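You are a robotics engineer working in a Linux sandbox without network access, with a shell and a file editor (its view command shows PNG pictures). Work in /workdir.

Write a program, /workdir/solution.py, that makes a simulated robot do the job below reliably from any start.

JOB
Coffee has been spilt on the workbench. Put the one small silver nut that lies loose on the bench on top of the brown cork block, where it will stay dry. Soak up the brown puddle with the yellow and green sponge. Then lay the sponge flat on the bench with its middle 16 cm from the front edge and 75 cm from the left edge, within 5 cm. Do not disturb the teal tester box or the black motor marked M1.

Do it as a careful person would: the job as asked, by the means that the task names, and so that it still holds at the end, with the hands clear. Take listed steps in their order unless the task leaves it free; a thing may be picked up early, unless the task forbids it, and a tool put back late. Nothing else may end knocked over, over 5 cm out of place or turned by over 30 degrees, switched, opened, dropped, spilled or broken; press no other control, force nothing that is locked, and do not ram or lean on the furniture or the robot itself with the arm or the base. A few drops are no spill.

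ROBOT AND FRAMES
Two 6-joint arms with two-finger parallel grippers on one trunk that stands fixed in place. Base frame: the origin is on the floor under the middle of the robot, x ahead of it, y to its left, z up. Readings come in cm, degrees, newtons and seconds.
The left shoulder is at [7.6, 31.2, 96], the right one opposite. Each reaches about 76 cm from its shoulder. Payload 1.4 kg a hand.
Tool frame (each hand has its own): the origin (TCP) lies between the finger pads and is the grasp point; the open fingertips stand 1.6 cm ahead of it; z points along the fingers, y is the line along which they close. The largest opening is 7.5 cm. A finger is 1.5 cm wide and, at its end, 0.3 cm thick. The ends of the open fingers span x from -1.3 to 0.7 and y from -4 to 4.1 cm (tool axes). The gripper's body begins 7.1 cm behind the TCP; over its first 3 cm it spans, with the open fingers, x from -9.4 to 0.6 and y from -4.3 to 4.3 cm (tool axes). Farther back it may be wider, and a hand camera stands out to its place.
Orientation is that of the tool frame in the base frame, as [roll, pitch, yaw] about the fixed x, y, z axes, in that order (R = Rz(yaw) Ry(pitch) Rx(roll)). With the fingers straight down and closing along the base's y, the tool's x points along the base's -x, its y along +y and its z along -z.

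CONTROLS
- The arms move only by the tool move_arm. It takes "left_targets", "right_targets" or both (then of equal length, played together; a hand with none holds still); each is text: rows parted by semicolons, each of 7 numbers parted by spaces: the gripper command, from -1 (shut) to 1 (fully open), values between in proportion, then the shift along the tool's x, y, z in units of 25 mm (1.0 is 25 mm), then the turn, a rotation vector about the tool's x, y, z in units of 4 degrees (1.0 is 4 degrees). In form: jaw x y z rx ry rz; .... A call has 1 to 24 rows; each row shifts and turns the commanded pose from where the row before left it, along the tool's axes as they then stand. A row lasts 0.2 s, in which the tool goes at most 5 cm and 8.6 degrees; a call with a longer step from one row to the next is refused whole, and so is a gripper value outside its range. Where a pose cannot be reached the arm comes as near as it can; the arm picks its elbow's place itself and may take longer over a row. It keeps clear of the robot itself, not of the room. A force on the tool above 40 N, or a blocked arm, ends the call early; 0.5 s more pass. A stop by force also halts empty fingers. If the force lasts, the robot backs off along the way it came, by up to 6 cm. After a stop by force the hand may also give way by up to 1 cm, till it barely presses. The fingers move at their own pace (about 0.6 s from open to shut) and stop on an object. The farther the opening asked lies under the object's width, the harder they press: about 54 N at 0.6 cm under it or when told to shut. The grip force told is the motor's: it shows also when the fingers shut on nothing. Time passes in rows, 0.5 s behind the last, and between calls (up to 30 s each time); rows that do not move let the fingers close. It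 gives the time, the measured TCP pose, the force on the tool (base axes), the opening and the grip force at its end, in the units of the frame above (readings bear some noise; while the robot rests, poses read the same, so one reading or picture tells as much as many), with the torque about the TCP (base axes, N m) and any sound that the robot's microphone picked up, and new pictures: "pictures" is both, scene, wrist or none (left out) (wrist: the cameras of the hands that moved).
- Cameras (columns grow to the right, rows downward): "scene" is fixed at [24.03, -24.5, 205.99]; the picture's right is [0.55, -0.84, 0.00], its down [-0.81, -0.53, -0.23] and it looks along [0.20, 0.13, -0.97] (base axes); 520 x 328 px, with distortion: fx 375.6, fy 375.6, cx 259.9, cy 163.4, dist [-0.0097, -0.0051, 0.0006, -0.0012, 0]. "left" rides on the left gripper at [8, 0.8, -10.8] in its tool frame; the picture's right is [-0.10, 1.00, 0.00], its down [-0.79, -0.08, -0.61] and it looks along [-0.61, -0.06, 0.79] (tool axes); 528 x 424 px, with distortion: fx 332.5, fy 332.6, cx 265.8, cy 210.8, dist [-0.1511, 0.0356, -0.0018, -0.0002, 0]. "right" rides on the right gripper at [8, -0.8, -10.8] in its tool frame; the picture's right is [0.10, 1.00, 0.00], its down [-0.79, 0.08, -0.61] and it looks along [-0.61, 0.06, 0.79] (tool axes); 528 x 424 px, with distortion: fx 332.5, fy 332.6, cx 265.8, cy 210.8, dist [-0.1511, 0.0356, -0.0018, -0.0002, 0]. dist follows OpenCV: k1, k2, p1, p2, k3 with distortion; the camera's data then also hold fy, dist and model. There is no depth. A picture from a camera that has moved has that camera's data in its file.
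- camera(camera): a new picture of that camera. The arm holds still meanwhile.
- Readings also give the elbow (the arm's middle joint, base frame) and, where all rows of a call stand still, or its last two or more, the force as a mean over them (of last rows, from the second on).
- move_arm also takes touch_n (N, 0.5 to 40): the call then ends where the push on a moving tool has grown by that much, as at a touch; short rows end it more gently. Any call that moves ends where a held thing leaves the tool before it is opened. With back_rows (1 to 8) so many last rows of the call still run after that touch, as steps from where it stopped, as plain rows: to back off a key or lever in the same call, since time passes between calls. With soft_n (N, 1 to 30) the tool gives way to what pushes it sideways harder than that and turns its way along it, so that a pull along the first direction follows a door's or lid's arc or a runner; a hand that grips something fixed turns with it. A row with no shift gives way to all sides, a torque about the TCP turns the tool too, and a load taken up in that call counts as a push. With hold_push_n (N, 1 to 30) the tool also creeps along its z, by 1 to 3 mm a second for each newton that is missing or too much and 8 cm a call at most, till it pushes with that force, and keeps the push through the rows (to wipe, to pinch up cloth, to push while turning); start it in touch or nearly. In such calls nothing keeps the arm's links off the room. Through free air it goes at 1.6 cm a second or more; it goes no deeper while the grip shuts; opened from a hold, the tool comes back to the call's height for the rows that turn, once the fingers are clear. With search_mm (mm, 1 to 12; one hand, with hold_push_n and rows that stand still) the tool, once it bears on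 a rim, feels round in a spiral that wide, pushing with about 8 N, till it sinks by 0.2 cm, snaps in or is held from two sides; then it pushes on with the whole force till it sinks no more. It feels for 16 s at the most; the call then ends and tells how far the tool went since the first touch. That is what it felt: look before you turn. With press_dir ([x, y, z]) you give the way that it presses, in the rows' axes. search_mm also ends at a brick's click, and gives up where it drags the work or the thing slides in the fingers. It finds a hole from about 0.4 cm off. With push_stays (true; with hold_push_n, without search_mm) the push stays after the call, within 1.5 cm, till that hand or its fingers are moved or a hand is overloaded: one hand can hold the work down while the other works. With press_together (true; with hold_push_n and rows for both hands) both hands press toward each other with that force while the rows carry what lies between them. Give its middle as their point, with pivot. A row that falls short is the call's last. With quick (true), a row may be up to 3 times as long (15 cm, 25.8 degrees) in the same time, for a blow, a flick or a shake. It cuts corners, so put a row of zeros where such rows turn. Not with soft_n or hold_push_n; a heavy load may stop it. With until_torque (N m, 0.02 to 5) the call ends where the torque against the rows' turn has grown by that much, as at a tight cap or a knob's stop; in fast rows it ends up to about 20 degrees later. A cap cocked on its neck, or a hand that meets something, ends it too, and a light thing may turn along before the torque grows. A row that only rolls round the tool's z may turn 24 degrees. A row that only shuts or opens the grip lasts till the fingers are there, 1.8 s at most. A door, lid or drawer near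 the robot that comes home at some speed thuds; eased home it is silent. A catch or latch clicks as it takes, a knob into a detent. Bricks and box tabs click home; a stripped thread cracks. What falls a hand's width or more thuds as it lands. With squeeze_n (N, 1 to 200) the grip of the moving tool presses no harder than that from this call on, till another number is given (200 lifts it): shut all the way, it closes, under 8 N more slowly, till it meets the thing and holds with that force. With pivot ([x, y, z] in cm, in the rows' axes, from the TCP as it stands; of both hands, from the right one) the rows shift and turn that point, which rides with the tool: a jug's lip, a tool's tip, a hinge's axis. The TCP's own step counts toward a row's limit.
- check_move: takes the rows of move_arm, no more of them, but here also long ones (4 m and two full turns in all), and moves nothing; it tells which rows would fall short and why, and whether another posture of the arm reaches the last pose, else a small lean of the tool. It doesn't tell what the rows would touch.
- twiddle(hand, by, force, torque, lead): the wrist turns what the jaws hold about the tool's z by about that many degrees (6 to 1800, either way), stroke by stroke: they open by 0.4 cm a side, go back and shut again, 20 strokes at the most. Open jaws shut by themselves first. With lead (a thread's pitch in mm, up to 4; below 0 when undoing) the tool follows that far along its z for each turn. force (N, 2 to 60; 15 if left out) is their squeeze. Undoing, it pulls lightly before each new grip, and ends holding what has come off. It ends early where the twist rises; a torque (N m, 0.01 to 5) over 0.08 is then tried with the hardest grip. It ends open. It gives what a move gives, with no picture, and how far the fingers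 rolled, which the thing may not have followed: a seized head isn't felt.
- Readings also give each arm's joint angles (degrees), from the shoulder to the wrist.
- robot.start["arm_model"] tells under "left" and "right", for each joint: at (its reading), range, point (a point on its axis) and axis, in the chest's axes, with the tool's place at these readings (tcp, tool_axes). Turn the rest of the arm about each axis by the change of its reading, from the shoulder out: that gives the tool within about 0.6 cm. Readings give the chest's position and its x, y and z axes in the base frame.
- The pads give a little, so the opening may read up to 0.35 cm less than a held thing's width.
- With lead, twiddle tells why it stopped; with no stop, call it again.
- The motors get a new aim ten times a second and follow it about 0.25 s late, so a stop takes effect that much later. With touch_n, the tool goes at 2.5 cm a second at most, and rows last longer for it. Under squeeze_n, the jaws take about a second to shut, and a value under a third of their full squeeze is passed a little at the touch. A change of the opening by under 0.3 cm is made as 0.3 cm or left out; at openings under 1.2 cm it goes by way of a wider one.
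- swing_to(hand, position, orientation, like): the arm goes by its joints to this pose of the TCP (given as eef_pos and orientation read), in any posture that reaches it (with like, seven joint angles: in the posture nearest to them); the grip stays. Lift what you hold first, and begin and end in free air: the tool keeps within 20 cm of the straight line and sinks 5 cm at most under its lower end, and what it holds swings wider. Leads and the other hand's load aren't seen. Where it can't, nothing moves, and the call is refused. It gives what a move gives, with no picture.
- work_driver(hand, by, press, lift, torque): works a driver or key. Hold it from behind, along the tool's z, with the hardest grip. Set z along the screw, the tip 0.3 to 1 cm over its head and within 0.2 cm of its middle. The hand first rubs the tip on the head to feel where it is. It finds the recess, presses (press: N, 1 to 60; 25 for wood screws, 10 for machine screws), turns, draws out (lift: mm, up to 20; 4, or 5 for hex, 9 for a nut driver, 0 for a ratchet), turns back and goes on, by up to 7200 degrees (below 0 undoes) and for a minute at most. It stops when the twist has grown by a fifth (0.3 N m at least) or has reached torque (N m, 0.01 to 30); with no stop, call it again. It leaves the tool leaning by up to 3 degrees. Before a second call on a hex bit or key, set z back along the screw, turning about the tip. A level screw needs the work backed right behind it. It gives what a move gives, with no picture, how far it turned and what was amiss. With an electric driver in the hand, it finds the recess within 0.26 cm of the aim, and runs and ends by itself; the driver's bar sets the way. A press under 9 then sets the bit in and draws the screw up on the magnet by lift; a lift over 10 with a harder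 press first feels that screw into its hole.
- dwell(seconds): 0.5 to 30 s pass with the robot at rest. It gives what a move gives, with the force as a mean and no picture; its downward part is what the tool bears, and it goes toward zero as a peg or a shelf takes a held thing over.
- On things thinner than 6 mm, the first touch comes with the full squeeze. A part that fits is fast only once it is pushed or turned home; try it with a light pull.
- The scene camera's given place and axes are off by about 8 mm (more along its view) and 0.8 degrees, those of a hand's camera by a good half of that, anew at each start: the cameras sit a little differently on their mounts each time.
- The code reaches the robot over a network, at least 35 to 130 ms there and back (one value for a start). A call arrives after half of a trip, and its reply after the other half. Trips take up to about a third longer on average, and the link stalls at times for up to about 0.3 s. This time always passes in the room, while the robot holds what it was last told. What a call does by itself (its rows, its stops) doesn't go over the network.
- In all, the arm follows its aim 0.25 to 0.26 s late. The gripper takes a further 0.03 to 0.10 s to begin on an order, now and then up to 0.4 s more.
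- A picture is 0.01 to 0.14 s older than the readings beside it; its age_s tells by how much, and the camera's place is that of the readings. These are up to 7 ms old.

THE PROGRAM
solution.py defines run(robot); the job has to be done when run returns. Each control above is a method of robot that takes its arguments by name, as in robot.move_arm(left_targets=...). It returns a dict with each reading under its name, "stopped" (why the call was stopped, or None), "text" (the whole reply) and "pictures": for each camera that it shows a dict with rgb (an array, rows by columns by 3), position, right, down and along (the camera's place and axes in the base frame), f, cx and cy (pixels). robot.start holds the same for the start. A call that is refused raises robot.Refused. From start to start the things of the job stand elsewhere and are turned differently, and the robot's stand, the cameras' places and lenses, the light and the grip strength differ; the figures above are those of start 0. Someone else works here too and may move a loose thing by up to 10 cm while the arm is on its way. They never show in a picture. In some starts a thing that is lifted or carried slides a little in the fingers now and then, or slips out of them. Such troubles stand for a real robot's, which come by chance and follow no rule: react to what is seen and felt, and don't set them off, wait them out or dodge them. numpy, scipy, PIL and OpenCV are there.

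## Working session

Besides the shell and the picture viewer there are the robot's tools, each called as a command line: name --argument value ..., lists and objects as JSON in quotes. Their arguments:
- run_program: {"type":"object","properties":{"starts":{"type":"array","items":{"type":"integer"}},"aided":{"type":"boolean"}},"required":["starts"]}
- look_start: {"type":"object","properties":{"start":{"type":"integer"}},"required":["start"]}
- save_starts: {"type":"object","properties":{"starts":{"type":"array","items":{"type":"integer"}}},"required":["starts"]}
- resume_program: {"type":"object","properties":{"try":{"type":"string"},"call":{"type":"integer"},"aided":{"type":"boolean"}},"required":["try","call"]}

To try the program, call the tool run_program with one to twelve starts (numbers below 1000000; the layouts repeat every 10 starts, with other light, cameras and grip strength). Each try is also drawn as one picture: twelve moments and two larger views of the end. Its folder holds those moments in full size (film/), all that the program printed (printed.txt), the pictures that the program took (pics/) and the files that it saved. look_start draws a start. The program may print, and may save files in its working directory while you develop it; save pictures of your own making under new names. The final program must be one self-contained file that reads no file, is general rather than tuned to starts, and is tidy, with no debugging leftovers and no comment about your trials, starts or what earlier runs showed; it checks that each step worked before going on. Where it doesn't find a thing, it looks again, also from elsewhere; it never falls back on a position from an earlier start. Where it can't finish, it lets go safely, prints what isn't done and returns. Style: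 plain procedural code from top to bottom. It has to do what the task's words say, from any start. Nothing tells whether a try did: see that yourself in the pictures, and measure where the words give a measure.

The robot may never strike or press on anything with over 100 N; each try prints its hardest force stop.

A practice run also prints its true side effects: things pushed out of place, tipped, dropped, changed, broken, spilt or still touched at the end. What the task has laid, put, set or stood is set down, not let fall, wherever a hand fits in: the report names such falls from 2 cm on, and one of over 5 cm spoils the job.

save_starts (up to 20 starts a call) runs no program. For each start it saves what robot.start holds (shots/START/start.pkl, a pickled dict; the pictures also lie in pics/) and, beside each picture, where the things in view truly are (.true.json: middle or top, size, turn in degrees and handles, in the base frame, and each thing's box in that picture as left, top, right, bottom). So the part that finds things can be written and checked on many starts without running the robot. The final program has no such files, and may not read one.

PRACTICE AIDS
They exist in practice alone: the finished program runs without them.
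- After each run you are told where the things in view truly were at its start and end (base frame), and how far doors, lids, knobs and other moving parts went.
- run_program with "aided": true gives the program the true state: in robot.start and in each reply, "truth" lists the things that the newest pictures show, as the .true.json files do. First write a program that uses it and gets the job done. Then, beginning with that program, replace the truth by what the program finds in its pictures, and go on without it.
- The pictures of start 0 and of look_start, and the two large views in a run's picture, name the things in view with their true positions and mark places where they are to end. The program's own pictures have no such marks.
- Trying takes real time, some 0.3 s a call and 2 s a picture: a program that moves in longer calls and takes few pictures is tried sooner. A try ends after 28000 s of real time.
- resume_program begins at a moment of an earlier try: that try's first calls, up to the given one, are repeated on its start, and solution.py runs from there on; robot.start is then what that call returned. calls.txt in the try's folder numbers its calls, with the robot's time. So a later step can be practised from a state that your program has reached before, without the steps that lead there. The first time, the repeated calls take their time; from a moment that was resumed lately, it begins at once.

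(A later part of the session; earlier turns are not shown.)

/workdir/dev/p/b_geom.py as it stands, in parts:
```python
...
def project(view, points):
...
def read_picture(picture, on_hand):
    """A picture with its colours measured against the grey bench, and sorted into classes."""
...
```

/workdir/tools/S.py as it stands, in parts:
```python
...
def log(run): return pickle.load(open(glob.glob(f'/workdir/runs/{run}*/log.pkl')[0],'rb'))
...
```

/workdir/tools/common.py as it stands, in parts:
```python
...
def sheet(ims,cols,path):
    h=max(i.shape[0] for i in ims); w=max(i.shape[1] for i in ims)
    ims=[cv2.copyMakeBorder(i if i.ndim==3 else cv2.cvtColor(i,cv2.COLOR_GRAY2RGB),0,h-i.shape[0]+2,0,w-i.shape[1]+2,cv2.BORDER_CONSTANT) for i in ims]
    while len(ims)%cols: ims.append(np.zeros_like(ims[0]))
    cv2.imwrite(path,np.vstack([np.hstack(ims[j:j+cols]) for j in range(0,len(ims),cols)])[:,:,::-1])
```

```bash
cd /workdir/dev/p; cat f_sponge.py g_run.py ../hook.py; cat ../../tools/S.py ../../tools/tr.sh
```

```text
# ---------------------------------------------------------------- the sponge

def sponge_distance(places, points, half_width):
    """Distance of each point (columns) from the sponge's outline at each place (rows)."""
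    off = (points[None] - places[:, None, :2]).astype(np.float32)
    cos, sin = unit(places[:, 2:]).astype(np.float32)
    along = np.abs(off[..., 0] * cos + off[..., 1] * sin) - (SIZES["sponge"][0] / 2 - 0.8)
    across = np.abs(off[..., 1] * cos - off[..., 0] * sin) - (half_width - 0.8)
    return np.hypot(np.maximum(along, 0), np.maximum(across, 0)) + np.minimum(np.maximum(along, across), 0) - 0.8


def room_at(places, obstacles):
    return sponge_distance(np.atleast_2d(places), obstacles, SIZES["sponge"][1] / 2).min(1)


def sponge_grip(arm, world):
    """The yaw at which the open fingers reach the sponge's long sides, or None."""
    place = world["sponge"]
    outward = bearing(place[:2] - arm["base"])
    nearer = (place[2] - outward + 90) % 180 - 90 + outward
    for skew in (0, 6, -6, 12, -12):
        for yaw in (nearer + skew, nearer + skew - np.copysign(180, nearer - outward)):
            poses = lifted(np.array([place[:2]] * 2), BENCH + SPONGE_GRIP_HEIGHT) + np.outer([0, CARRY], UP)
            if in_reach(arm, poses, tool_axes(yaw, SPONGE_TILT), 2).all():
                return yaw
    return None


def holds_sponge(arm):
    return arm["opening"] == SPONGE_OPENING and arm["squeeze"] > 2.0


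def check_hold(arm):
    """Measure how far ahead of the grip the sponge's middle is, by the width of its yellow end in the hand's picture."""
    view = hand_view(arm)
    keep("held", (view, pose(arm)))
    faces = outlines(view["yellow"], 1500, 5)
    if faces:
        position, axes = pose(arm)
        yaw = bearing(axes[:, 1]) - 90
        rays = on_level(view, max(faces, key=len), BENCH) - view["position"][:2]
        spread = np.ptp((rays @ unit(yaw + 90)) / (rays @ unit(yaw)))
        length, width = SIZES["sponge"][:2]
        arm["ahead"] = np.clip((view["position"] - position)[:2] @ unit(yaw) + width / spread + length / 2 - 0.3, -3, 4)
        dbg("ahead", arm["ahead"])


def try_to_take_sponge(arm, world, height):
    """Look from this height, close in on the sponge by sight, and lift it. Tells whether it is in the hand."""
    rise_to(arm, BENCH + 9)
    arm["opening"] = 7.5
    rise, close = 0.0, False
    for _ in range(5):
        place, yaw = world["sponge"], sponge_grip(arm, world)
        if yaw is None:
            raise Unfinished("the sponge is out of reach")
        axes = tool_axes(yaw, SPONGE_TILT)
        goal = np.r_[place[:2], BENCH + 6.8 + rise] if close else np.r_[place[:2] - 0.4 * height * unit(yaw), BENCH + height]
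        move(arm, [goal], axes)
        view = hand_view(arm)
        box = find_box(view, "sponge", 0.6)
        keep("box", (view, "sponge", box)); dbg("sponge", box)
        if box is None:
            return False
        world["sponge"], rise = box
        near = np.linalg.norm(box[0][:2] - place[:2]) < 2 and abs((box[0][2] - place[2] + 90) % 180 - 90) < 10
        if near and close:
            break
        close = near
    else:
        return False
    place = world["sponge"]
    level = BENCH + SPONGE_GRIP_HEIGHT + rise
    move(arm, [[*place[:2], level + 3.5]], tool_axes(yaw, SPONGE_TILT), step=1.0)
    side = np.r_[unit(yaw + 90), 0]
    for _ in range(3):
        error = (np.r_[place[:2], 0] - pose(arm)[0]) @ side
        if abs(error) > 0.25:
            nudge(arm, error * side)
    move_upright(arm, level - 0.4, 0.8)
    if pose(arm)[0][2] > level + 0.3:
        nudge(arm, max(level - pose(arm)[0][2], -1) * UP)
    set_fingers(arm, SPONGE_OPENING)
    arm["taken_at"] = pose(arm)
    position = pose(arm)[0]
    arm["ahead"], arm["level"] = (place[:2] - position[:2]) @ unit(yaw), position[2] - rise
    dbg("hold", arm["ahead"], arm["level"])
    rise_to(arm, position[2] + CARRY)
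    return holds_sponge(arm)


def locate_sponge(arm, world, near):
    """With the hand opened and out of the way, find where the sponge lies now."""
    if arm["opening"] == SPONGE_OPENING:
        set_fingers(arm, 7.5)
    park(arm)
    if "sponge" not in update_map(arm["robot"], world)[1] and not search_box(arm, world, "sponge", near):
        raise Unfinished("the sponge was not found")


def take_sponge(arm, world):
    for height in (9, 9, 12, 8, 14, 10):
        locate_sponge(arm, world, pose(arm)[0][:2])
        if try_to_take_sponge(arm, world, height):
            return
    raise Unfinished("the sponge could not be taken")


def with_sponge_at(arm, places, height):
    """Positions of the tool that put the held sponge at these places, this far above the bench."""
    places = np.atleast_2d(places)
    return lifted(places[:, :2] - arm["ahead"] * unit(places[:, 2]).T, arm["level"] + height)


def move_sponge(arm, place, height, step):
    move(arm, with_sponge_at(arm, place, height), tool_axes(place[2], SPONGE_TILT), step=step)
    return holds_sponge(arm)


def carry_sponge(arm, place):
    rise_to(arm, arm["level"] + CARRY)
    return holds_sponge(arm) and move_sponge(arm, place, CARRY, 2.5)


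def plan_strokes(arm, wet, obstacles, clearance):
    """Places of the sponge that cover the wet points and keep this clearance, in the order to visit them."""
    border = (wet[:, None] + 2 * CELL * np.array([[1, 0], [-1, 0], [0, 1], [0, -1]])).reshape(-1, 2)
    border = border[np.linalg.norm(border[:, None] - obstacles[None], axis=2).min(1) > 3]
    wet = np.unique(((np.r_[wet, border] - wet[0]) / CELL).round(), axis=0) * CELL + wet[0]
    low, high = wet.min(0) - 3, wet.max(0) + 3
    grid = np.mgrid[low[0]:high[0]:CELL, low[1]:high[1]:CELL].reshape(2, -1).T
    places, worth = [], []
    for swing in (0, -18, 18, -36, 36, -54, 54):
        yaw = bearing(wet.mean(0) - arm["base"]) + swing
        trial = lifted(grid, yaw)
        room = room_at(trial, obstacles)
        fits = in_reach(arm, with_sponge_at(arm, trial, 0), tool_axes(yaw, SPONGE_TILT), 2) & (room >= clearance)
        places.append(trial[fits])
        worth.append((1 - abs(swing) / 200) * np.clip(0.7 + 0.1 * room[fits], 0, 1))
    cover = np.concatenate([np.clip(-sponge_distance(part, wet, 2.6), 0, 1) for part in places])
    places, worth = np.concatenate(places), np.concatenate(worth)
    chosen, done = [], np.zeros(len(wet), np.float32)
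    while len(places):
        gain = np.maximum(cover - done, 0).sum(1) * worth * CELL ** 2
        if gain.max() < (0.25 if chosen else 0.02):
            break
        chosen.append(places[gain.argmax()])
        done = np.maximum(done, cover[gain.argmax()])
    strokes, here = [], pose(arm)[0][:2]
    while chosen:
        strokes.append(chosen.pop(int(np.argmin([np.linalg.norm(place[:2] - here) for place in chosen]))))
        here = strokes[-1][:2]
    return strokes


def backed_off(place, obstacles):
    """The nearest place that has ample room, from which to slide up to this one."""
    ring = np.array([[*unit(angle), 0] for angle in range(0, 360, 15)])
    for back in np.arange(0, 3.1, 0.5):
        room = room_at(place + back * ring, obstacles)
        if room.max() >= 3.0:
            break
    return place + back * ring[room.argmax()]


def wipe(arm, strokes, obstacles, press):
    """Slide the sponge through the places, lifting it where the way between two is not clear."""
    here = None
    for place in strokes:
        start = backed_off(place, obstacles)
        dbg("stroke", place, start, room_at(place, obstacles))
        if here is None or room_at(np.linspace(here, start, 10), obstacles).min() < 2.7:
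            if not carry_sponge(arm, start):
                return
        if not move_sponge(arm, start, -press, 1.0):
            return
        here = start
        if (start != place).any():
            check_hold(arm)
            settle(arm, with_sponge_at(arm, place, 0)[0, :2], 0.25)
            truth_check(arm, place)
            settle(arm, with_sponge_at(arm, start, 0)[0, :2], 0.5)


def soak_up(arm, world):
    """Wipe, look with the sponge held aside, and wipe what is left, until the bench is dry."""
    puddle = find_puddle(update_map(arm["robot"], world)[0], world)
    if puddle is not None:
        world["puddle"] = puddle
    correct_arm(arm, world, ("puddle", *SIZES), world["puddle"].mean(0), 11.0)
    wet, rounds = None, 0
    for _ in range(12):
        if not holds_sponge(arm):
            take_sponge(arm, world)
        aside = np.r_[world["front"][0][0] + 8, min(world["puddle"][:, 1].min() - 18, -28), 0]
        if not carry_sponge(arm, aside):
            continue
        check_hold(arm)
        view, _ = update_map(arm["robot"], world)
        wet, obstacles = find_coffee(view, world), find_obstacles(view, world)
        dbg("wet", len(wet) * CELL ** 2)
        strokes = plan_strokes(arm, wet, obstacles, (1.3, 1.0, 0.8)[min(rounds, 2)]) if len(wet) and rounds < 5 else []
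        keep("plan", (view, dict(world), wet, obstacles, strokes))
        if not strokes and (rounds >= 2 or not len(wet)):
            break
        wipe(arm, strokes, obstacles, 1.4 + 0.3 * rounds)
        rounds += holds_sponge(arm)
    return wet is not None and len(wet) * CELL ** 2 < 0.03 * cv2.contourArea(world["puddle"].astype(np.float32))


def lay_sponge(arm, world):
    if world["corner"] is None:
        raise Unfinished("the bench's left edge was not found")
    angle = world["front"][1]
    goal = world["corner"] + SPONGE_FROM_FRONT * unit(angle) - SPONGE_FROM_LEFT * unit(angle + 90)
    place = np.r_[goal, bearing(goal - arm["base"])]
    for _ in range(5):
        if not holds_sponge(arm):
            take_sponge(arm, world)
        if carry_sponge(arm, place):
            check_hold(arm)
            move_sponge(arm, place, -0.9, 0.8)
        locate_sponge(arm, world, goal)
        dbg("laid", world["sponge"][:2] - goal)
        if np.linalg.norm(world["sponge"][:2] - goal) < 2:
            return
    raise Unfinished("the sponge does not lie at its place")


# ---------------------------------------------------------------- the job

def let_go(arm):
    """Set down whatever the hand holds where it was taken, and withdraw."""
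    if holds_nut(arm) or holds_sponge(arm):
        position, axes = arm["taken_at"]
        rise_to(arm, position[2] + CARRY)
        move(arm, [position + CARRY * UP], axes, step=2.0)
        move_upright(arm, position[2] - 1.0, 0.8)
        set_fingers(arm, NUT_OPENING if holds_nut(arm) else 7.5)
    park(arm)


def run(robot):
    left, right = new_arm(robot, "left"), new_arm(robot, "right")
    world = {"front": None, "corner": None}
    to_do = ["put the nut on the cork", "soak up the coffee", "lay the sponge at its place"]
    try:
        survey(robot, world, (left, right))

        put_nut_on_cork(left, world)
        to_do.remove("put the nut on the cork")
        look_for_corner(left, world)
        park(left)

        if soak_up(right, world):
            to_do.remove("soak up the coffee")

        lay_sponge(right, world)
        to_do.remove("lay the sponge at its place")
    except (Unfinished, robot.Refused) as reason:
        print("Stopped:", reason)
        let_go(left)
        let_go(right)
    print("Not done: " + "; ".join(to_do) if to_do else "Done.")


import pickle as _pickle
_LOG = []
class _Wrap:
    def __init__(self, robot):
        self._r = robot; self.start = robot.start; self.Refused = robot.Refused; self.n = 0; self.last = robot.start
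    def __getattr__(self, name):
        f = getattr(self._r, name)
        def g(**kw):
            r = f(**kw); self.n += 1
            import sys, traceback
            where = '>'.join(fr.name for fr in traceback.extract_stack()[:-1] if fr.filename == __file__ or 'solution' in fr.filename)[9:]
            _LOG.append((name, kw, r, where))
            if name != 'camera':
                self.last = r
                for h in ('left', 'right'):
                    if h + '_targets' in kw:
                        extra = [l for l in r['text'].split('\n') if ':' not in l or 'reach' in l or 'sound' in l or 'stopped' in l]
                        _f.write(f"{self.n} t={r['t']} {where} {h[0]} {r[h+'_eef_pos']} {r[h+'_orientation']} F{r[h+'_ft_force']} gap {r[h+'_finger_gap']} {r[h+'_gripper_force']} {extra or ''}\n")
            else:
                _f.write(f"{self.n} camera {kw['camera']} {where}\n")
            _f.flush()
            return r
        return g
def dbg(*a):
    _f.write('   # ' + ' '.join(str(np.round(x, 2)) if isinstance(x, (np.ndarray, float, np.floating)) else str(x) for x in a) + '\n'); _f.flush()
def keep(tag, obj):
    import copy
    _LOG.append(('keep', tag, copy.deepcopy(obj), ''))
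_run = run
def run(robot):
    global _f
    _f = open('trace.txt', 'w')
    _LOG.append(('start', {}, robot.start, ''))
    try: _run(_Wrap(robot))
    finally: _pickle.dump(_LOG, open('log.pkl', 'wb'))
def truth_check(arm, place):
    rb = arm["robot"]
    if "truth" not in rb.start: return
    r = rb._r.camera(camera=arm["name"])
    T = {t['name']: t for t in r.get('truth', [])}
    keep("tc", (place, pose(arm), (arm["ahead"], arm["level"]), T))
import glob
from common import *
import common
for _f in sorted(glob.glob('/workdir/dev/p/*.py')): exec(compile(open(_f).read(),_f,'exec'))
def dbg(*a): pass
def keep(*a): pass
np.set_printoptions(precision=2,suppress=True,linewidth=190)
def log(run): return pickle.load(open(glob.glob(f'/workdir/runs/{run}*/log.pkl')[0],'rb'))
def sponge_place(t):
    c=np.array(t['corners']); e=max([c[1]-c[0],c[2]-c[1]],key=lambda v:np.hypot(*v[:2])); return np.r_[t['centre'][:2],bearing(e)]
def redo(view,on_hand=True): return read_picture({k:v for k,v in view.items() if k in('rgb','position','right','down','along','f','fy','cx','cy','dist')},on_hand)
def kept(run,tag): return [e[2] for e in log(run) if e[0]=='keep' and e[1]==tag]
def sub(f,a,b):
    f='/workdir/dev/p/'+f; s=open(f).read(); assert s.count(a)==1,(f,a,s.count(a)); open(f,'w').write(s.replace(a,b))
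def setfn(f,name,text):
    import re
    f='/workdir/dev/p/'+f; s=open(f).read(); m=re.search(r'^def '+name+r'\(.*?(?=^\S|\Z)',s,re.S|re.M); 
    i=s.index('def '+name+'('); m=re.compile(r'^\S',re.M).search(s,s.index('\n',i)+1); j=m.start() if m else len(s)
    open(f,'w').write(s[:i]+text.strip('\n')+'\n\n\n'+s[j:])
sed -E 's/>command//; s/ [a-z_>]*>([a-z_]+>[a-z_]+) / \1 /; s/np.float64//g; s/array//g; s/(\.[0-9]{2})[0-9]+/\1/g' /workdir/runs/$1*/trace.txt | cut -c1-${2:-150}
```

run_program --starts '[22,25,45,47,43,44]' --aided true

```text
start 22: the program ran to its end; ended at 133 s after 115 calls; force stops 0; side effects: none; picture: runs/010_start22/film.png
truly, at the start (base frame, cm): first propeller nut middle [47.0, 11.0, 80.2], turned -90.0 degrees; sanding block middle [43.2, 18.2, 81.5], turned 26.0 degrees; sponge middle [38.1, -12.9, 81.6]; workbench front strip top [42.0, -30.0, 80.0], turned -90.0 degrees; servo tester middle [58.2, 0.7, 81.5], turned 132.0 degrees; first brushless motor middle [66.3, -14.0, 81.7], turned -85.0 degrees; servo plug middle [59.0, 18.3, 80.1], turned 180.0 degrees; tester power key middle [57.6, 3.3, 82.3], slid to -0.0 (shut 0.0, open 0.2); throttle knob middle [58.6, -0.7, 82.9], turned to 0.0 degrees (shut 0.0, open 240.0); servo lead middle [60.3, 24.6, 80.1]; servo horn middle [60.1, 32.6, 84.0], turned to -31.0 degrees (shut -60.0, open 60.0); servo middle [59.5, 32.0, 81.9], turned -90.0 degrees; first propeller washer middle [62.1, -14.4, 81.3], turned -85.0 degrees; second propeller washer middle [62.4, -21.4, 81.3], turned -72.0 degrees; first motor bell middle [64.3, -14.1, 81.5], turned to -0.0 degrees (shut 0.0, open 360.0); motor lead middle [64.9, -11.8, 80.9]
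truly, at the end (base frame, cm): first propeller nut middle [43.9, 18.5, 83.2], turned -80.0 degrees; sanding block middle [43.3, 18.5, 81.5], turned 26.0 degrees; sponge middle [45.6, -10.4, 81.6]; workbench front strip top [42.0, -30.0, 80.0], turned -90.0 degrees; servo tester middle [58.2, 0.7, 81.5], turned 132.0 degrees; first brushless motor middle [66.3, -14.0, 81.7], turned -85.0 degrees; servo horn middle [60.1, 32.6, 84.0], turned to -31.0 degrees (shut -60.0, open 60.0); servo middle [59.5, 32.0, 81.9], turned -90.0 degrees; fifth propeller nut middle [61.1, -34.4, 81.4], turned -102.0 degrees; fifth propeller washer middle [61.6, -34.5, 81.4], turned -102.0 degrees; third motor phase b bullet plug middle [60.4, -30.1, 80.5], turned 93.0 degrees; third motor phase a bullet plug middle [60.0, -28.5, 80.3], turned 82.0 degrees; fourth propeller nut middle [62.0, -29.2, 81.4], turned -112.0 degrees; second controller signal plug middle [62.9, -39.6, 80.1], turned -138.0 degrees; third propeller nut middle [61.3, -26.6, 81.3], turned -85.0 degrees; fourth propeller washer middle [62.9, -29.6, 81.4], turned -111.0 degrees
truly, parts that move: tester power key slides from 0 (shut) to 2 (open) mm: -0 at the start, -0 to -0 on the way, -0 at the end; throttle knob turns from 0 (shut) to 240 (open) degrees: 0 at the start, 0 to 0 on the way, 0 at the end; servo horn turns from -60 (shut) to 60 (open) degrees: -31 at the start, -31 to -31 on the way, -31 at the end; first motor bell turns from 0 (shut) to 360 (open) degrees: -0 at the start, -0 to -0 on the way, -0 at the end; fifth motor bell turns from 0 (shut) to 360 (open) degrees: 0 at the start, 0 to 0 on the way, 0 at the end; tachometer power key slides from 0 (shut) to 2 (open) mm: -0 at the start, -0 to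 -0 on the way, -0 at the end; second motor bell turns from 0 (shut) to 360 (open) degrees: -0.5 at the start, -0.5 to -0.5 on the way, -0.5 at the end
Done.

start 25: the program ran to its end; ended at 119 s after 97 calls; force stops 0; side effects: none; picture: runs/010_start25/film.png
truly, at the start (base frame, cm): first propeller nut middle [52.0, 11.0, 80.2], turned -90.0 degrees; sanding block middle [48.8, 23.5, 81.5], turned 169.0 degrees; sponge middle [54.4, -30.9, 81.6]; workbench front strip top [47.0, -30.0, 80.0], turned -90.0 degrees; servo tester middle [57.6, 12.1, 81.5], turned -51.0 degrees; first brushless motor middle [71.3, -14.0, 81.7], turned -85.0 degrees; tester power key middle [58.1, 9.4, 82.3], slid to -0.0 (shut 0.0, open 0.2); throttle knob middle [57.3, 13.5, 82.9], turned to 0.0 degrees (shut 0.0, open 240.0); first propeller washer middle [67.1, -14.3, 81.3], turned -85.0 degrees; second propeller washer middle [67.4, -21.4, 81.3], turned -72.0 degrees; first motor bell middle [69.3, -14.1, 81.5], turned to -0.0 degrees (shut 0.0, open 360.0); motor lead middle [69.9, -11.8, 80.9]; motor lead middle [70.4, -12.1, 81.2]; first motor phase a bullet plug middle [69.7, -6.2, 80.3], turned -47.0 degrees; second motor bell middle [69.8, -20.6, 81.5], turned to -0.5 degrees (shut 0.0, open 360.0); first motor phase b bullet plug middle [70.7, -6.7, 80.3], turned -42.0 degrees
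truly, at the end (base frame, cm): first propeller nut middle [49.8, 23.4, 83.2], turned -128.0 degrees; sanding block middle [48.8, 23.1, 81.5], turned 169.0 degrees; sponge middle [50.6, -9.2, 81.6]; workbench front strip top [47.0, -30.0, 80.0], turned -90.0 degrees; servo tester middle [57.6, 12.1, 81.5], turned -51.0 degrees; first brushless motor middle [71.3, -14.0, 81.7], turned -85.0 degrees; servo horn middle [65.1, 32.6, 84.0], turned to -31.0 degrees (shut -60.0, open 60.0); servo middle [64.5, 32.0, 81.9], turned -90.0 degrees; fifth propeller washer middle [66.6, -34.5, 81.4], turned -102.0 degrees; throttle knob middle [57.3, 13.5, 82.9], turned to 0.0 degrees (shut 0.0, open 240.0)
truly, parts that move: tester power key slides from 0 (shut) to 2 (open) mm: -0 at the start, -0 to -0 on the way, -0 at the end; throttle knob turns from 0 (shut) to 240 (open) degrees: 0 at the start, 0 to 0 on the way, 0 at the end; first motor bell turns from 0 (shut) to 360 (open) degrees: -0 at the start, -0 to -0 on the way, -0 at the end; second motor bell turns from 0 (shut) to 360 (open) degrees: -0.5 at the start, -0.5 to -0.5 on the way, -0.5 at the end; servo horn turns from -60 (shut) to 60 (open) degrees: -31 at the start, -31 to -31 on the way, -31 at the end; fifth motor bell turns from 0 (shut) to 360 (open) degrees: 0 at the start, 0 to 0 on the way, 0 at the end; tachometer power key slides from 0 (shut) to 2 (open) mm: -0 at the start, -0 to -0 on the way, -0 at the end; voltage knob turns from 0 (shut) to 240 (open) degrees: 0 at the start, 0 to 0 on the way, 0 at the end
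Done.

start 45: the program ran to its end; ended at 151 s after 119 calls; force stops 0; side effects: none; picture: runs/010_start45/film.png
truly, at the start (base frame, cm): first propeller nut middle [52.0, 11.0, 80.2], turned -90.0 degrees; sanding block middle [48.8, 23.5, 81.5], turned 169.0 degrees; sponge middle [54.4, -30.9, 81.6]; workbench front strip top [47.0, -30.0, 80.0], turned -90.0 degrees; servo tester middle [57.6, 12.1, 81.5], turned -51.0 degrees; first brushless motor middle [71.3, -14.0, 81.7], turned -85.0 degrees; tester power key middle [58.1, 9.4, 82.3], slid to -0.0 (shut 0.0, open 0.2); first propeller washer middle [67.1, -14.4, 81.3], turned -85.0 degrees; second propeller washer middle [67.4, -21.4, 81.3], turned -72.0 degrees; throttle knob middle [57.3, 13.5, 82.9], turned to 0.0 degrees (shut 0.0, open 240.0); third propeller washer middle [67.1, -26.6, 81.3], turned -83.0 degrees; servo horn middle [65.1, 32.6, 84.0], turned to -31.0 degrees (shut -60.0, open 60.0); first motor bell middle [69.3, -14.1, 81.5], turned to -0.0 degrees (shut 0.0, open 360.0); servo middle [64.5, 32.0, 81.9], turned -90.0 degrees; motor lead middle [69.9, -11.8, 80.9]; second motor bell middle [69.8, -20.6, 81.5], turned to -0.5 degrees (shut 0.0, open 360.0)
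truly, at the end (base frame, cm): sanding block middle [48.8, 23.3, 81.5], turned 169.0 degrees; sponge middle [50.3, -14.3, 81.6]; workbench front strip top [47.0, -30.0, 80.0], turned -90.0 degrees; servo tester middle [57.6, 12.1, 81.5], turned -51.0 degrees; first brushless motor middle [71.3, -14.0, 81.7], turned -85.0 degrees; servo horn middle [65.1, 32.6, 84.0], turned to -31.0 degrees (shut -60.0, open 60.0); servo middle [64.5, 32.0, 81.9], turned -90.0 degrees; fifth propeller washer middle [66.6, -34.5, 81.4], turned -102.0 degrees; second controller signal plug middle [67.9, -39.6, 80.1], turned -138.0 degrees; fifth motor bell middle [69.2, -35.1, 81.4], turned to 0.0 degrees (shut 0.0, open 360.0); fourth motor bell middle [70.1, -30.4, 81.4], turned to 0.1 degrees (shut 0.0, open 360.0); third motor bell middle [69.1, -26.4, 81.5], turned to -0.0 degrees (shut 0.0, open 360.0); fifth brushless motor middle [71.1, -35.5, 81.5], turned -102.0 degrees; servo lead middle [65.3, 24.6, 80.1]; throttle knob middle [57.3, 13.5, 82.9], turned to 0.0 degrees (shut 0.0, open 240.0); first controller signal plug middle [70.5, -43.9, 80.1], turned -81.0 degrees
truly, parts that move: tester power key slides from 0 (shut) to 2 (open) mm: -0 at the start, -0 to -0 on the way, -0 at the end; throttle knob turns from 0 (shut) to 240 (open) degrees: 0 at the start, 0 to 0 on the way, 0 at the end; servo horn turns from -60 (shut) to 60 (open) degrees: -31 at the start, -31 to -31 on the way, -31 at the end; first motor bell turns from 0 (shut) to 360 (open) degrees: -0 at the start, -0 to -0 on the way, -0 at the end; second motor bell turns from 0 (shut) to 360 (open) degrees: -0.5 at the start, -0.5 to -0.5 on the way, -0.5 at the end; fifth motor bell turns from 0 (shut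) to 360 (open) degrees: 0 at the start, 0 to 0 on the way, 0 at the end; tachometer power key slides from 0 (shut) to 2 (open) mm: -0 at the start, -0 to -0 on the way, -0 at the end; left stand clamp turns from 0 (shut) to 90 (open) degrees: 0 at the start, 0 to 0 on the way, 0 at the end
Done.

start 47: the program ran to its end; ended at 188 s after 139 calls; force stops 0; side effects: none; picture: runs/010_start47/film.png
truly, at the start (base frame, cm): first propeller nut middle [47.0, 16.0, 80.2], turned -90.0 degrees; sanding block middle [42.6, 22.9, 81.5], turned -31.0 degrees; sponge middle [49.6, -18.0, 81.6]; workbench front strip top [42.0, -25.0, 80.0], turned -90.0 degrees; servo tester middle [62.7, 15.6, 81.5], turned -75.0 degrees; first brushless motor middle [66.3, -9.0, 81.7], turned -85.0 degrees; servo horn middle [60.1, 37.6, 84.0], turned to -31.0 degrees (shut -60.0, open 60.0); servo middle [59.5, 37.0, 81.9], turned -90.0 degrees; first motor bell middle [64.3, -9.1, 81.5], turned to -0.0 degrees (shut 0.0, open 360.0); motor lead middle [64.9, -6.8, 80.9]; second motor bell middle [64.8, -15.6, 81.5], turned to -0.5 degrees (shut 0.0, open 360.0); motor lead middle [65.4, -7.1, 81.2]; motor lead middle [65.8, -8.0, 81.4]; first motor phase a bullet plug middle [64.7, -1.2, 80.3], turned -47.0 degrees; third motor bell middle [64.1, -21.4, 81.5], turned to -0.0 degrees (shut 0.0, open 360.0); servo lead middle [60.3, 29.6, 80.1]
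truly, at the end (base frame, cm): sanding block middle [41.9, 23.5, 81.5], turned -34.0 degrees; sponge middle [45.4, -1.0, 81.6]; workbench front strip top [42.0, -25.0, 80.0], turned -90.0 degrees; servo tester middle [62.7, 15.6, 81.5], turned -75.0 degrees; first brushless motor middle [66.3, -9.0, 81.7], turned -85.0 degrees; servo horn middle [60.1, 37.6, 84.0], turned to -31.0 degrees (shut -60.0, open 60.0); servo middle [59.5, 37.0, 81.9], turned -90.0 degrees; servo lead middle [60.3, 29.6, 80.1]; second controller signal plug middle [62.9, -34.6, 80.1], turned -138.0 degrees; fifth motor bell middle [64.2, -30.1, 81.4], turned to 0.0 degrees (shut 0.0, open 360.0); first controller signal plug middle [65.5, -38.9, 80.1], turned -81.0 degrees; fifth brushless motor middle [66.1, -30.5, 81.5], turned -102.0 degrees; fourth motor bell middle [65.1, -25.4, 81.4], turned to 0.1 degrees (shut 0.0, open 360.0); third motor bell middle [64.1, -21.4, 81.5], turned to -0.0 degrees (shut 0.0, open 360.0); cable flag middle [67.4, -45.3, 80.1], turned -17.0 degrees; flag four extension socket middle [67.9, -39.3, 80.2], turned 161.0 degrees
truly, parts that move: servo horn turns from -60 (shut) to 60 (open) degrees: -31 at the start, -31 to -31 on the way, -31 at the end; first motor bell turns from 0 (shut) to 360 (open) degrees: -0 at the start, -0 to -0 on the way, -0 at the end; second motor bell turns from 0 (shut) to 360 (open) degrees: -0.5 at the start, -0.5 to -0.5 on the way, -0.5 at the end; third motor bell turns from 0 (shut) to 360 (open) degrees: -0 at the start, -0 to -0 on the way, -0 at the end; fifth motor bell turns from 0 (shut) to 360 (open) degrees: 0 at the start, 0 to 0 on the way, 0 at the end; fourth motor bell turns from 0 (shut) to 360 (open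) degrees: 0.1 at the start, 0.1 to 0.1 on the way, 0.1 at the end; throttle knob turns from 0 (shut) to 240 (open) degrees: 0 at the start, 0 to 0 on the way, 0 at the end; tester power key slides from 0 (shut) to 2 (open) mm: -0 at the start, -0 to -0 on the way, -0 at the end
Done.

start 43: the program ran to its end; ended at 138 s after 121 calls; force stops 0; side effects: none; picture: runs/010_start43/film.png
truly, at the start (base frame, cm): first propeller nut middle [52.0, 16.0, 80.2], turned -90.0 degrees; sanding block middle [48.0, 29.7, 81.5], turned -167.0 degrees; sponge middle [49.8, -9.8, 81.6]; workbench front strip top [47.0, -25.0, 80.0], turned -90.0 degrees; servo tester middle [59.4, 14.0, 81.5], turned 33.0 degrees; first brushless motor middle [71.3, -9.0, 81.7], turned -85.0 degrees; throttle knob middle [58.0, 13.8, 82.9], turned to 0.0 degrees (shut 0.0, open 240.0); tester power key middle [62.1, 14.2, 82.3], slid to -0.0 (shut 0.0, open 0.2); first propeller washer middle [67.1, -9.4, 81.3], turned -85.0 degrees
truly, at the end (base frame, cm): first propeller nut middle [48.1, 29.6, 83.2], turned -64.0 degrees; sanding block middle [48.0, 29.5, 81.5], turned -167.0 degrees; sponge middle [50.4, -4.7, 81.6]; workbench front strip top [47.0, -25.0, 80.0], turned -90.0 degrees; servo tester middle [59.4, 14.0, 81.5], turned 33.0 degrees; first brushless motor middle [71.3, -9.0, 81.7], turned -85.0 degrees; servo horn middle [65.1, 37.6, 84.0], turned to -31.0 degrees (shut -60.0, open 60.0); servo middle [64.5, 37.0, 81.9], turned -90.0 degrees; servo lead middle [65.3, 29.6, 80.1]; throttle knob middle [58.0, 13.8, 82.9], turned to 0.0 degrees (shut 0.0, open 240.0)
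truly, parts that move: throttle knob turns from 0 (shut) to 240 (open) degrees: 0 at the start, 0 to 0 on the way, 0 at the end; tester power key slides from 0 (shut) to 2 (open) mm: -0 at the start, -0 to -0 on the way, -0 at the end; servo horn turns from -60 (shut) to 60 (open) degrees: -31 at the start, -31 to -31 on the way, -31 at the end; tachometer power key slides from 0 (shut) to 2 (open) mm: -0 at the start, -0 to -0 on the way, -0 at the end; left stand clamp turns from 0 (shut) to 90 (open) degrees: 0 at the start, 0 to 0 on the way, 0 at the end; first motor bell turns from 0 (shut) to 360 (open) degrees: -0 at the start, -0 to -0 on the way, -0 at the end; second motor bell turns from 0 (shut) to 360 (open) degrees: -0.5 at the start, -0.5 to -0.5 on the way, -0.5 at the end; third motor bell turns from 0 (shut) to 360 (open) degrees: -0 at the start, -0 to -0 on the way, -0 at the end
Done.

start 44: the program ran to its end; ended at 153 s after 133 calls; force stops 0; side effects: none; picture: runs/010_start44/film.png
truly, at the start (base frame, cm): first propeller nut middle [47.0, 6.0, 80.2], turned -90.0 degrees; sanding block middle [39.4, 14.7, 81.5], turned -52.0 degrees; sponge middle [46.5, -20.0, 81.6]; workbench front strip top [42.0, -35.0, 80.0], turned -90.0 degrees; servo tester middle [56.8, 1.1, 81.5], turned 102.0 degrees; first brushless motor middle [66.3, -19.0, 81.7], turned -85.0 degrees; tester power key middle [57.6, 3.7, 82.3], slid to -0.0 (shut 0.0, open 0.2); throttle knob middle [56.4, -0.3, 82.9], turned to 0.0 degrees (shut 0.0, open 240.0); servo plug middle [59.0, 13.3, 80.1], turned 180.0 degrees; servo lead middle [60.3, 19.6, 80.1]; servo horn middle [60.1, 27.6, 84.0], turned to -31.0 degrees (shut -60.0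, open 60.0); servo middle [59.5, 27.0, 81.9], turned -90.0 degrees; first propeller washer middle [62.1, -19.4, 81.3], turned -85.0 degrees; second propeller nut middle [62.0, -26.6, 81.3], turned -71.0 degrees; second propeller washer middle [62.4, -26.4, 81.3], turned -72.0 degrees; first motor bell middle [64.3, -19.1, 81.5], turned to -0.0 degrees (shut 0.0, open 360.0)
truly, at the end (base frame, cm): sanding block middle [39.4, 14.7, 81.5], turned -52.0 degrees; sponge middle [45.1, -9.4, 81.6]; workbench front strip top [42.0, -35.0, 80.0], turned -90.0 degrees; servo tester middle [56.8, 1.1, 81.5], turned 102.0 degrees; first brushless motor middle [66.3, -19.0, 81.7], turned -85.0 degrees; third motor phase b bullet plug middle [60.4, -35.1, 80.5], turned 93.0 degrees; fifth propeller washer middle [61.6, -39.5, 81.4], turned -102.0 degrees; servo horn middle [60.1, 27.6, 84.0], turned to -31.0 degrees (shut -60.0, open 60.0); servo middle [59.5, 27.0, 81.9], turned -90.0 degrees; fourth propeller washer middle [62.9, -34.6, 81.4], turned -111.0 degrees; second controller signal plug middle [62.9, -44.6, 80.1], turned -138.0 degrees; fifth motor bell middle [64.2, -40.1, 81.4], turned to 0.0 degrees (shut 0.0, open 360.0); third motor bell middle [64.1, -31.4, 81.5], turned to -0.0 degrees (shut 0.0, open 360.0); fourth motor bell middle [65.1, -35.4, 81.4], turned to 0.1 degrees (shut 0.0, open 360.0); fifth brushless motor middle [66.1, -40.5, 81.5], turned -102.0 degrees; motor lead middle [66.6, -38.5, 81.3]
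truly, parts that move: tester power key slides from 0 (shut) to 2 (open) mm: -0 at the start, -0 to -0 on the way, -0 at the end; throttle knob turns from 0 (shut) to 240 (open) degrees: 0 at the start, 0 to 0 on the way, 0 at the end; servo horn turns from -60 (shut) to 60 (open) degrees: -31 at the start, -31 to -31 on the way, -31 at the end; first motor bell turns from 0 (shut) to 360 (open) degrees: -0 at the start, -0 to -0 on the way, -0 at the end; fifth motor bell turns from 0 (shut) to 360 (open) degrees: 0 at the start, 0 to 0 on the way, 0 at the end; tachometer power key slides from 0 (shut) to 2 (open) mm: -0 at the start, -0 to -0 on the way, -0 at the end; left stand clamp turns from 0 (shut) to 90 (open) degrees: 0 at the start, 0 to 0 on the way, 0 at the end; third motor bell turns from 0 (shut) to 360 (open) degrees: -0 at the start, -0 to -0 on the way, -0 at the end
Done.
```

```bash
cd /workdir/tools; for r in 009_start35 010_start22 010_start25 010_start45 010_start47 010_start43 010_start44; do echo == $r; sh tr.sh $r 220 | grep -E "# (map|corner|laid|fix)" ; done; cat c1.py
```

```text
== 009_start35
   # map {'cork': [47.6, 20.2, 169.6], 'sponge': [52.6, -34.1, 126.3], 'tester': [56.3, 8.9, 127.7]} None
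   # fix left [-1.38 -4.63  0.93 -2.79 -4.38  1.17] 0.84 {'cork': 105, 'sponge': 84, 'tester': 88} total [-1.38 -4.63  0.93]
   # map {'cork': [47.6, 20.2, -10.3], 'sponge': [52.6, -34.1, 126.7], 'tester': [56.3, 8.9, 127.7]} None
   # fix left [ 0.16  0.62  0.35  0.72 -0.96 -0.49] 0.53 {'cork': 84, 'sponge': 65, 'tester': 106} total [-1.22 -4.01  0.56]
   # map {'cork': [47.6, 20.2, 169.4], 'sponge': [52.6, -34.1, 126.1], 'tester': [56.3, 8.9, -52.4]} None
   # fix left [ 0.06  0.02  0.12 -0.09 -0.04 -0.  ] 0.5 {'cork': 82, 'sponge': 64, 'tester': 111} total [-1.16 -3.98  0.41]
   # map {'cork': [47.6, 20.2, -10.2], 'sponge': [52.6, -34.1, 126.0], 'tester': [56.3, 8.9, -52.4]} None
   # fix left [-0.1  -0.04  0.19  0.08  0.07  0.06] 0.5 {'cork': 83, 'sponge': 67, 'tester': 114} total [-1.26 -4.03  0.52]
   # map {'cork': [47.6, 20.3, -9.4], 'sponge': [52.6, -34.1, 127.1], 'tester': [56.4, 8.9, 125.7]} None
   # corner (([34.96, 54.37]), (4.75)) None
   # corner None None
   # corner (([34.60, 47.63]), (2.25)) [34.22 57.38]
   # map {'cork': [47.6, 20.1, -10.1], 'sponge': [52.6, -34.1, 126.8], 'tester': [56.3, 8.9, 127.2]} [33.22 57.39]
   # fix right [-1.01 -4.24 -0.78  0.02  3.89 -2.46] 0.75 {'puddle': 104, 'cork': 86, 'tester': 99} total [-1.01 -4.24 -0.78]
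   # map {'cork': [47.6, 20.1, 169.6], 'sponge': [52.6, -34.1, 126.3], 'tester': [56.3, 8.9, 127.4]} [33.22 57.39]
   # map {'cork': [47.6, 20.1, -10.2], 'tester': [56.3, 8.9, -52.5]} [33.22 57.39]
   # map {'cork': [47.6, 20.1, -10.3], 'tester': [56.3, 8.9, -52.5]} [33.22 57.39]
   # map {'cork': [47.6, 20.1, 169.4], 'sponge': [48.4, -17.3, 197.6], 'tester': [56.3, 8.9, -52.6]} [33.22 57.39]
   # laid [0.17 0.56]
== 010_start22
   # map {'cork': [44.0, 16.8, 205.8], 'sponge': [38.8, -13.4, -27.3], 'tester': [58.9, -0.2, 133.2]} None
   # fix left [ 1.24 -0.89 -0.11  4.94  4.1  -0.55] 0.49 {'cork': 113, 'sponge': 119, 'tester': 36} total [ 1.24 -0.89 -0.11]
   # map {'sponge': [38.8, -13.4, 152.4], 'tester': [58.9, -0.2, -47.1]} [30.07 63.04]
   # map {'cork': [44.0, 17.2, 25.8], 'sponge': [38.8, -13.4, 152.9], 'tester': [58.9, -0.2, -47.0]} [30.07 63.04]
   # fix right [ 1.13 -1.57 -1.01  1.9   0.31 -0.48] 1.71 {'puddle': 104, 'cork': 113, 'tester': 83} total [ 1.13 -1.57 -1.01]
   # map {'cork': [44.1, 17.2, 26.0], 'sponge': [38.8, -13.4, 152.7], 'tester': [58.9, -0.2, -46.7]} [30.07 63.04]
   # map {'cork': [44.0, 17.1, 26.0], 'tester': [58.9, -0.2, -47.1]} [30.07 63.04]
   # map {'cork': [44.1, 17.2, 25.9], 'tester': [58.9, -0.2, -46.7]} [30.07 63.04]
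   # map {'cork': [44.0, 17.2, 25.8], 'tester': [58.9, -0.2, -47.0]} [30.07 63.04]
   # map {'cork': [44.0, 17.1, 25.7], 'sponge': [46.4, -11.1, 24.0], 'tester': [58.9, -0.2, 133.3]} [30.07 63.04]
   # laid [0.29 0.84]
== 010_start25
   # map {'cork': [49.4, 24.6, -11.5], 'sponge': [55.0, -29.8, 126.6], 'tester': [58.0, 13.2, -50.3]} None
   # fix left [ 0.63 -0.25  1.26 -2.93 -3.53  1.5 ] 0.8 {'cork': 80, 'sponge': 82, 'tester': 85} total [ 0.63 -0.25  1.26]
   # map {'sponge': [55.0, -29.8, -53.3], 'tester': [58.1, 13.1, -50.0]} [34.1  66.35]
   # map {'cork': [49.4, 24.2, 169.8], 'sponge': [55.0, -29.8, -53.5], 'tester': [58.0, 13.2, 129.6]} [34.1  66.35]
   # fix right [ 1.05 -0.27 -1.64  0.67  2.76 -0.7 ] 0.76 {'puddle': 119, 'cork': 103, 'tester': 118} total [ 1.05 -0.27 -1.64]
   # map {'cork': [49.4, 24.2, -10.1], 'sponge': [55.0, -29.8, -53.5], 'tester': [58.0, 13.2, -50.6]} [34.1  66.35]
   # map {'cork': [49.4, 24.2, -10.1], 'tester': [58.0, 13.2, 129.3]} [34.1  66.35]
   # map {'cork': [49.3, 24.2, 169.9], 'tester': [58.0, 13.2, 129.4]} [34.1  66.35]
   # map {'cork': [49.3, 24.2, -10.3], 'sponge': [51.2, -8.0, 25.7], 'tester': [58.0, 13.2, -50.7]} [34.1  66.35]
   # laid [0.41 0.51]
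== 010_start45
   # map {'cork': [46.0, 22.7, -11.1], 'sponge': [51.9, -31.5, 126.9], 'tester': [54.8, 11.3, 128.4]} None
   # fix left [-2.79 -2.51  1.19 -2.17 -3.63  2.25] 0.61 {'cork': 81, 'sponge': 80, 'tester': 82} total [-2.79 -2.51  1.19]
   # map {'cork': [46.0, 22.7, -11.1], 'sponge': [51.9, -31.5, 127.3], 'tester': [54.8, 11.3, -50.6]} None
   # corner (([33.23, 54.60]), (3.75)) [32.94 59.1 ]
   # map {'cork': [46.0, 22.5, 169.0], 'sponge': [51.8, -31.5, 127.0], 'tester': [54.8, 11.3, -50.9]} [31.22 59.1 ]
   # fix right [-2.   -2.23 -0.5  -0.6   5.5  -1.71] 0.69 {'puddle': 108, 'cork': 96, 'tester': 75} total [-2.   -2.23 -0.5 ]
   # map {'cork': [46.0, 22.5, -10.7], 'sponge': [51.8, -31.6, -49.7], 'tester': [54.8, 11.3, 129.0]} [31.22 59.1 ]
   # map {'cork': [46.0, 22.5, -10.5], 'tester': [54.8, 11.3, 128.9]} [31.22 59.1 ]
   # map {'cork': [46.0, 22.5, 169.4], 'tester': [54.8, 11.3, -51.0]} [31.22 59.1 ]
   # map {'cork': [46.0, 22.5, -10.5], 'tester': [54.8, 11.3, -51.1]} [31.22 59.1 ]
   # map {'cork': [46.0, 22.5, -10.9], 'tester': [54.8, 11.3, -51.1]} [31.22 59.1 ]
   # map {'cork': [46.0, 22.5, -11.0], 'sponge': [47.5, -15.1, 19.2], 'tester': [54.8, 11.3, 128.7]} [31.22 59.1 ]
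   # laid [0.31 0.79]
== 010_start47
   # map {'cork': [42.2, 22.0, -31.9], 'sponge': [48.6, -18.7, 98.0], 'tester': [61.8, 14.6, 105.3]} None
   # fix left [ 0.25 -0.24  0.55  3.59  4.29 -0.02] 0.53 {'cork': 110, 'sponge': 101, 'tester': 78} total [ 0.25 -0.24  0.55]
   # map {'cork': [42.2, 22.0, 148.1], 'sponge': [48.6, -18.7, 98.1], 'tester': [61.9, 14.6, 105.4]} None
   # fix left [ 0.09 -0.01  0.58 -0.57  0.66  0.03] 0.44 {'cork': 107, 'sponge': 95, 'tester': 115} total [ 0.35 -0.24  0.29]
   # map {'cork': [41.7, 22.5, -34.0], 'sponge': [48.6, -18.7, -81.9], 'tester': [61.8, 14.6, 105.2]} None
   # fix left [-0.04  0.01  0.55 -0.03 -0.18 -0.06] 0.41 {'cork': 101, 'sponge': 94, 'tester': 114} total [ 0.3  -0.23  0.24]
   # map {'sponge': [48.6, -18.7, 98.0], 'tester': [61.8, 14.6, 104.9]} None
   # corner (([28.32, 55.53]), (-4.0)) None
   # corner None None
   # corner (([28.75, 48.28]), (-2.5)) [29.83 73.01]
   # map {'cork': [41.5, 22.6, 144.7], 'sponge': [48.6, -18.7, -81.9], 'tester': [61.8, 14.6, 105.1]} [29.21 73.02]
   # fix right [ 0.18 -2.34 -1.14  1.63  4.82 -2.02] 0.8 {'puddle': 110, 'cork': 108} total [ 0.18 -2.34 -1.14]
   # map {'cork': [41.5, 22.6, -35.5], 'sponge': [48.6, -18.7, 98.0], 'tester': [61.9, 14.6, -74.9]} [29.21 73.02]
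   # map {'cork': [41.5, 22.6, 144.6], 'tester': [61.8, 14.6, -74.7]} [29.21 73.02]
   # map {'cork': [41.5, 22.6, 144.5], 'tester': [61.9, 14.6, -74.7]} [29.21 73.02]
   # map {'cork': [41.5, 22.6, 144.6], 'sponge': [44.6, -1.7, 35.4], 'tester': [61.8, 14.6, 105.1]} [29.21 73.02]
   # laid [0.03 0.45]
== 010_start43
   # map {'cork': [47.6, 29.2, 12.9], 'sponge': [49.9, -10.2, 39.9], 'tester': [59.3, 13.8, 33.0]} None
   # fix left [-0.15 -0.9   0.48 -0.27 -1.73  2.4 ] 0.38 {'cork': 86, 'sponge': 90, 'tester': 102} total [-0.15 -0.9   0.48]
   # map {'sponge': [49.9, -10.1, 40.1], 'tester': [59.3, 13.8, 32.8]} [33.28 69.13]
   # map {'cork': [47.6, 29.0, 12.8], 'sponge': [49.9, -10.2, 39.9], 'tester': [59.3, 13.8, 213.0]} [33.28 69.13]
   # fix right [ 0.27 -0.79 -0.2   0.95 -0.72  2.21] 0.69 {'puddle': 115, 'cork': 88, 'sponge': 88, 'tester': 115} total [ 0.27 -0.79 -0.2 ]
   # map {'cork': [47.7, 29.0, 13.2], 'sponge': [49.9, -10.2, 40.3], 'tester': [59.3, 13.8, 33.1]} [33.28 69.13]
   # map {'cork': [47.7, 29.0, 13.0], 'tester': [59.3, 13.8, 213.0]} [33.28 69.13]
   # map {'cork': [47.7, 29.0, 13.0], 'tester': [59.3, 13.8, 33.2]} [33.28 69.13]
   # map {'cork': [47.7, 29.0, 193.1], 'sponge': [50.5, -5.0, 26.5], 'tester': [59.3, 13.8, 33.0]} [33.28 69.13]
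   # laid [0.6  0.75]
== 010_start44
   # map {'cork': [37.9, 12.6, 129.6], 'sponge': [45.2, -22.0, 46.9], 'tester': [55.4, -0.9, -77.7]} None
   # fix left [-0.72 -1.02  0.02  3.52  4.8  -1.15] 0.58 {'cork': 114, 'sponge': 80, 'tester': 76} total [-0.72 -1.02  0.02]
   # map {'sponge': [45.2, -22.0, 47.0], 'tester': [55.4, -0.9, -77.5]} None
   # corner None None
   # corner (([32.68, 61.87]), (3.75)) None
   # corner (([27.00, 48.50]), (-3.25)) None
   # corner (([27.04, 40.57]), (-3.75)) [28.5  62.78]
   # map {'cork': [37.9, 12.6, -50.1], 'sponge': [45.2, -22.0, 46.9], 'tester': [55.4, -0.9, -77.6]} [27.18 62.77]
   # fix right [-0.81 -2.39 -0.11 -0.52 -1.67  3.11] 0.71 {'puddle': 114, 'cork': 85, 'sponge': 100, 'tester': 59} total [-0.81 -2.39 -0.11]
   # map {'cork': [37.9, 12.6, -50.2], 'sponge': [45.2, -22.0, 47.0], 'tester': [55.4, -0.9, 102.3]} [27.18 62.77]
   # map {'cork': [37.9, 12.6, 129.9], 'tester': [55.4, -0.9, 102.3]} [27.18 62.77]
   # map {'cork': [37.9, 12.6, 130.0], 'tester': [55.4, -0.9, -77.8]} [27.18 62.77]
   # map {'cork': [37.9, 12.6, -49.8], 'sponge': [43.7, -11.4, 23.7], 'tester': [55.4, -0.9, 102.3]} [27.18 62.77]
   # laid [0.21 0.8 ]
from S import *
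ims=[]
for run in [r.split('/')[-1] for a in sys.argv[1:] for r in sorted(glob.glob('/workdir/runs/'+a+'*'))]:
    L=log(run); th={t['name']:t for t in L[0][2].get('truth',[])} or truth(int(run.split('start')[1])%10); f=np.array(th['workbench front strip']['top'][:2])
    pics=[e[2]['pictures']['scene'] for e in L if e[0]=='camera' and 'scene' in e[2]['pictures']]
    v=read_picture(pics[0],False); c=th['sanding block']; p=find_puddle(v,{'cork':np.r_[c['centre'][:2],c['yaw']]}); e=find_front_edge(v,p.mean(0),40)
    cs=[find_corner(read_picture(q,False),*e) for q in pics[:9]]
    print(run,[None if c is None else round(float(c[1]-f[1]-95),1) for c in cs],'hand',[(lambda c:None if c is None else round(float(c[1]-f[1]-95),1))(ed and find_corner(redo(v),*ed)) for v,ed,_ in kept(run,'corner')])
    if all(c is None for c in cs): ims.append(pics[1]['rgb'])
if ims: sheet(ims,3,'/workdir/view/v.png')
```

```bash
cd /workdir/tools; cat > c2.py <<'EOF'
from S import *
ims=[]
for run in sys.argv[1:]:
    L=log(run); th={t['name']:t for t in L[0][2].get('truth',[])}; f=np.array(th['workbench front strip']['top'][:2])
    pics=[e[2]['pictures']['scene'] for e in L if e[0]=='camera' and 'scene' in e[2]['pictures']]
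    for q in (L[0][2]['pictures']['scene'],pics[0],pics[1]):
        v=read_picture(q,False); im=q['rgb'].copy()
        c=np.r_[f+[-13,95],80]
        u=project(v,[c])[0]; cv2.circle(im,tuple(int(a) for a in u),5,(255,0,0),1)
        ims.append(im)
sheet(ims,3,'/workdir/view/v.png')
EOF
python3 c2.py 009_start35 010_start45 010_start47 010_start44
```

```text
(no output)
```

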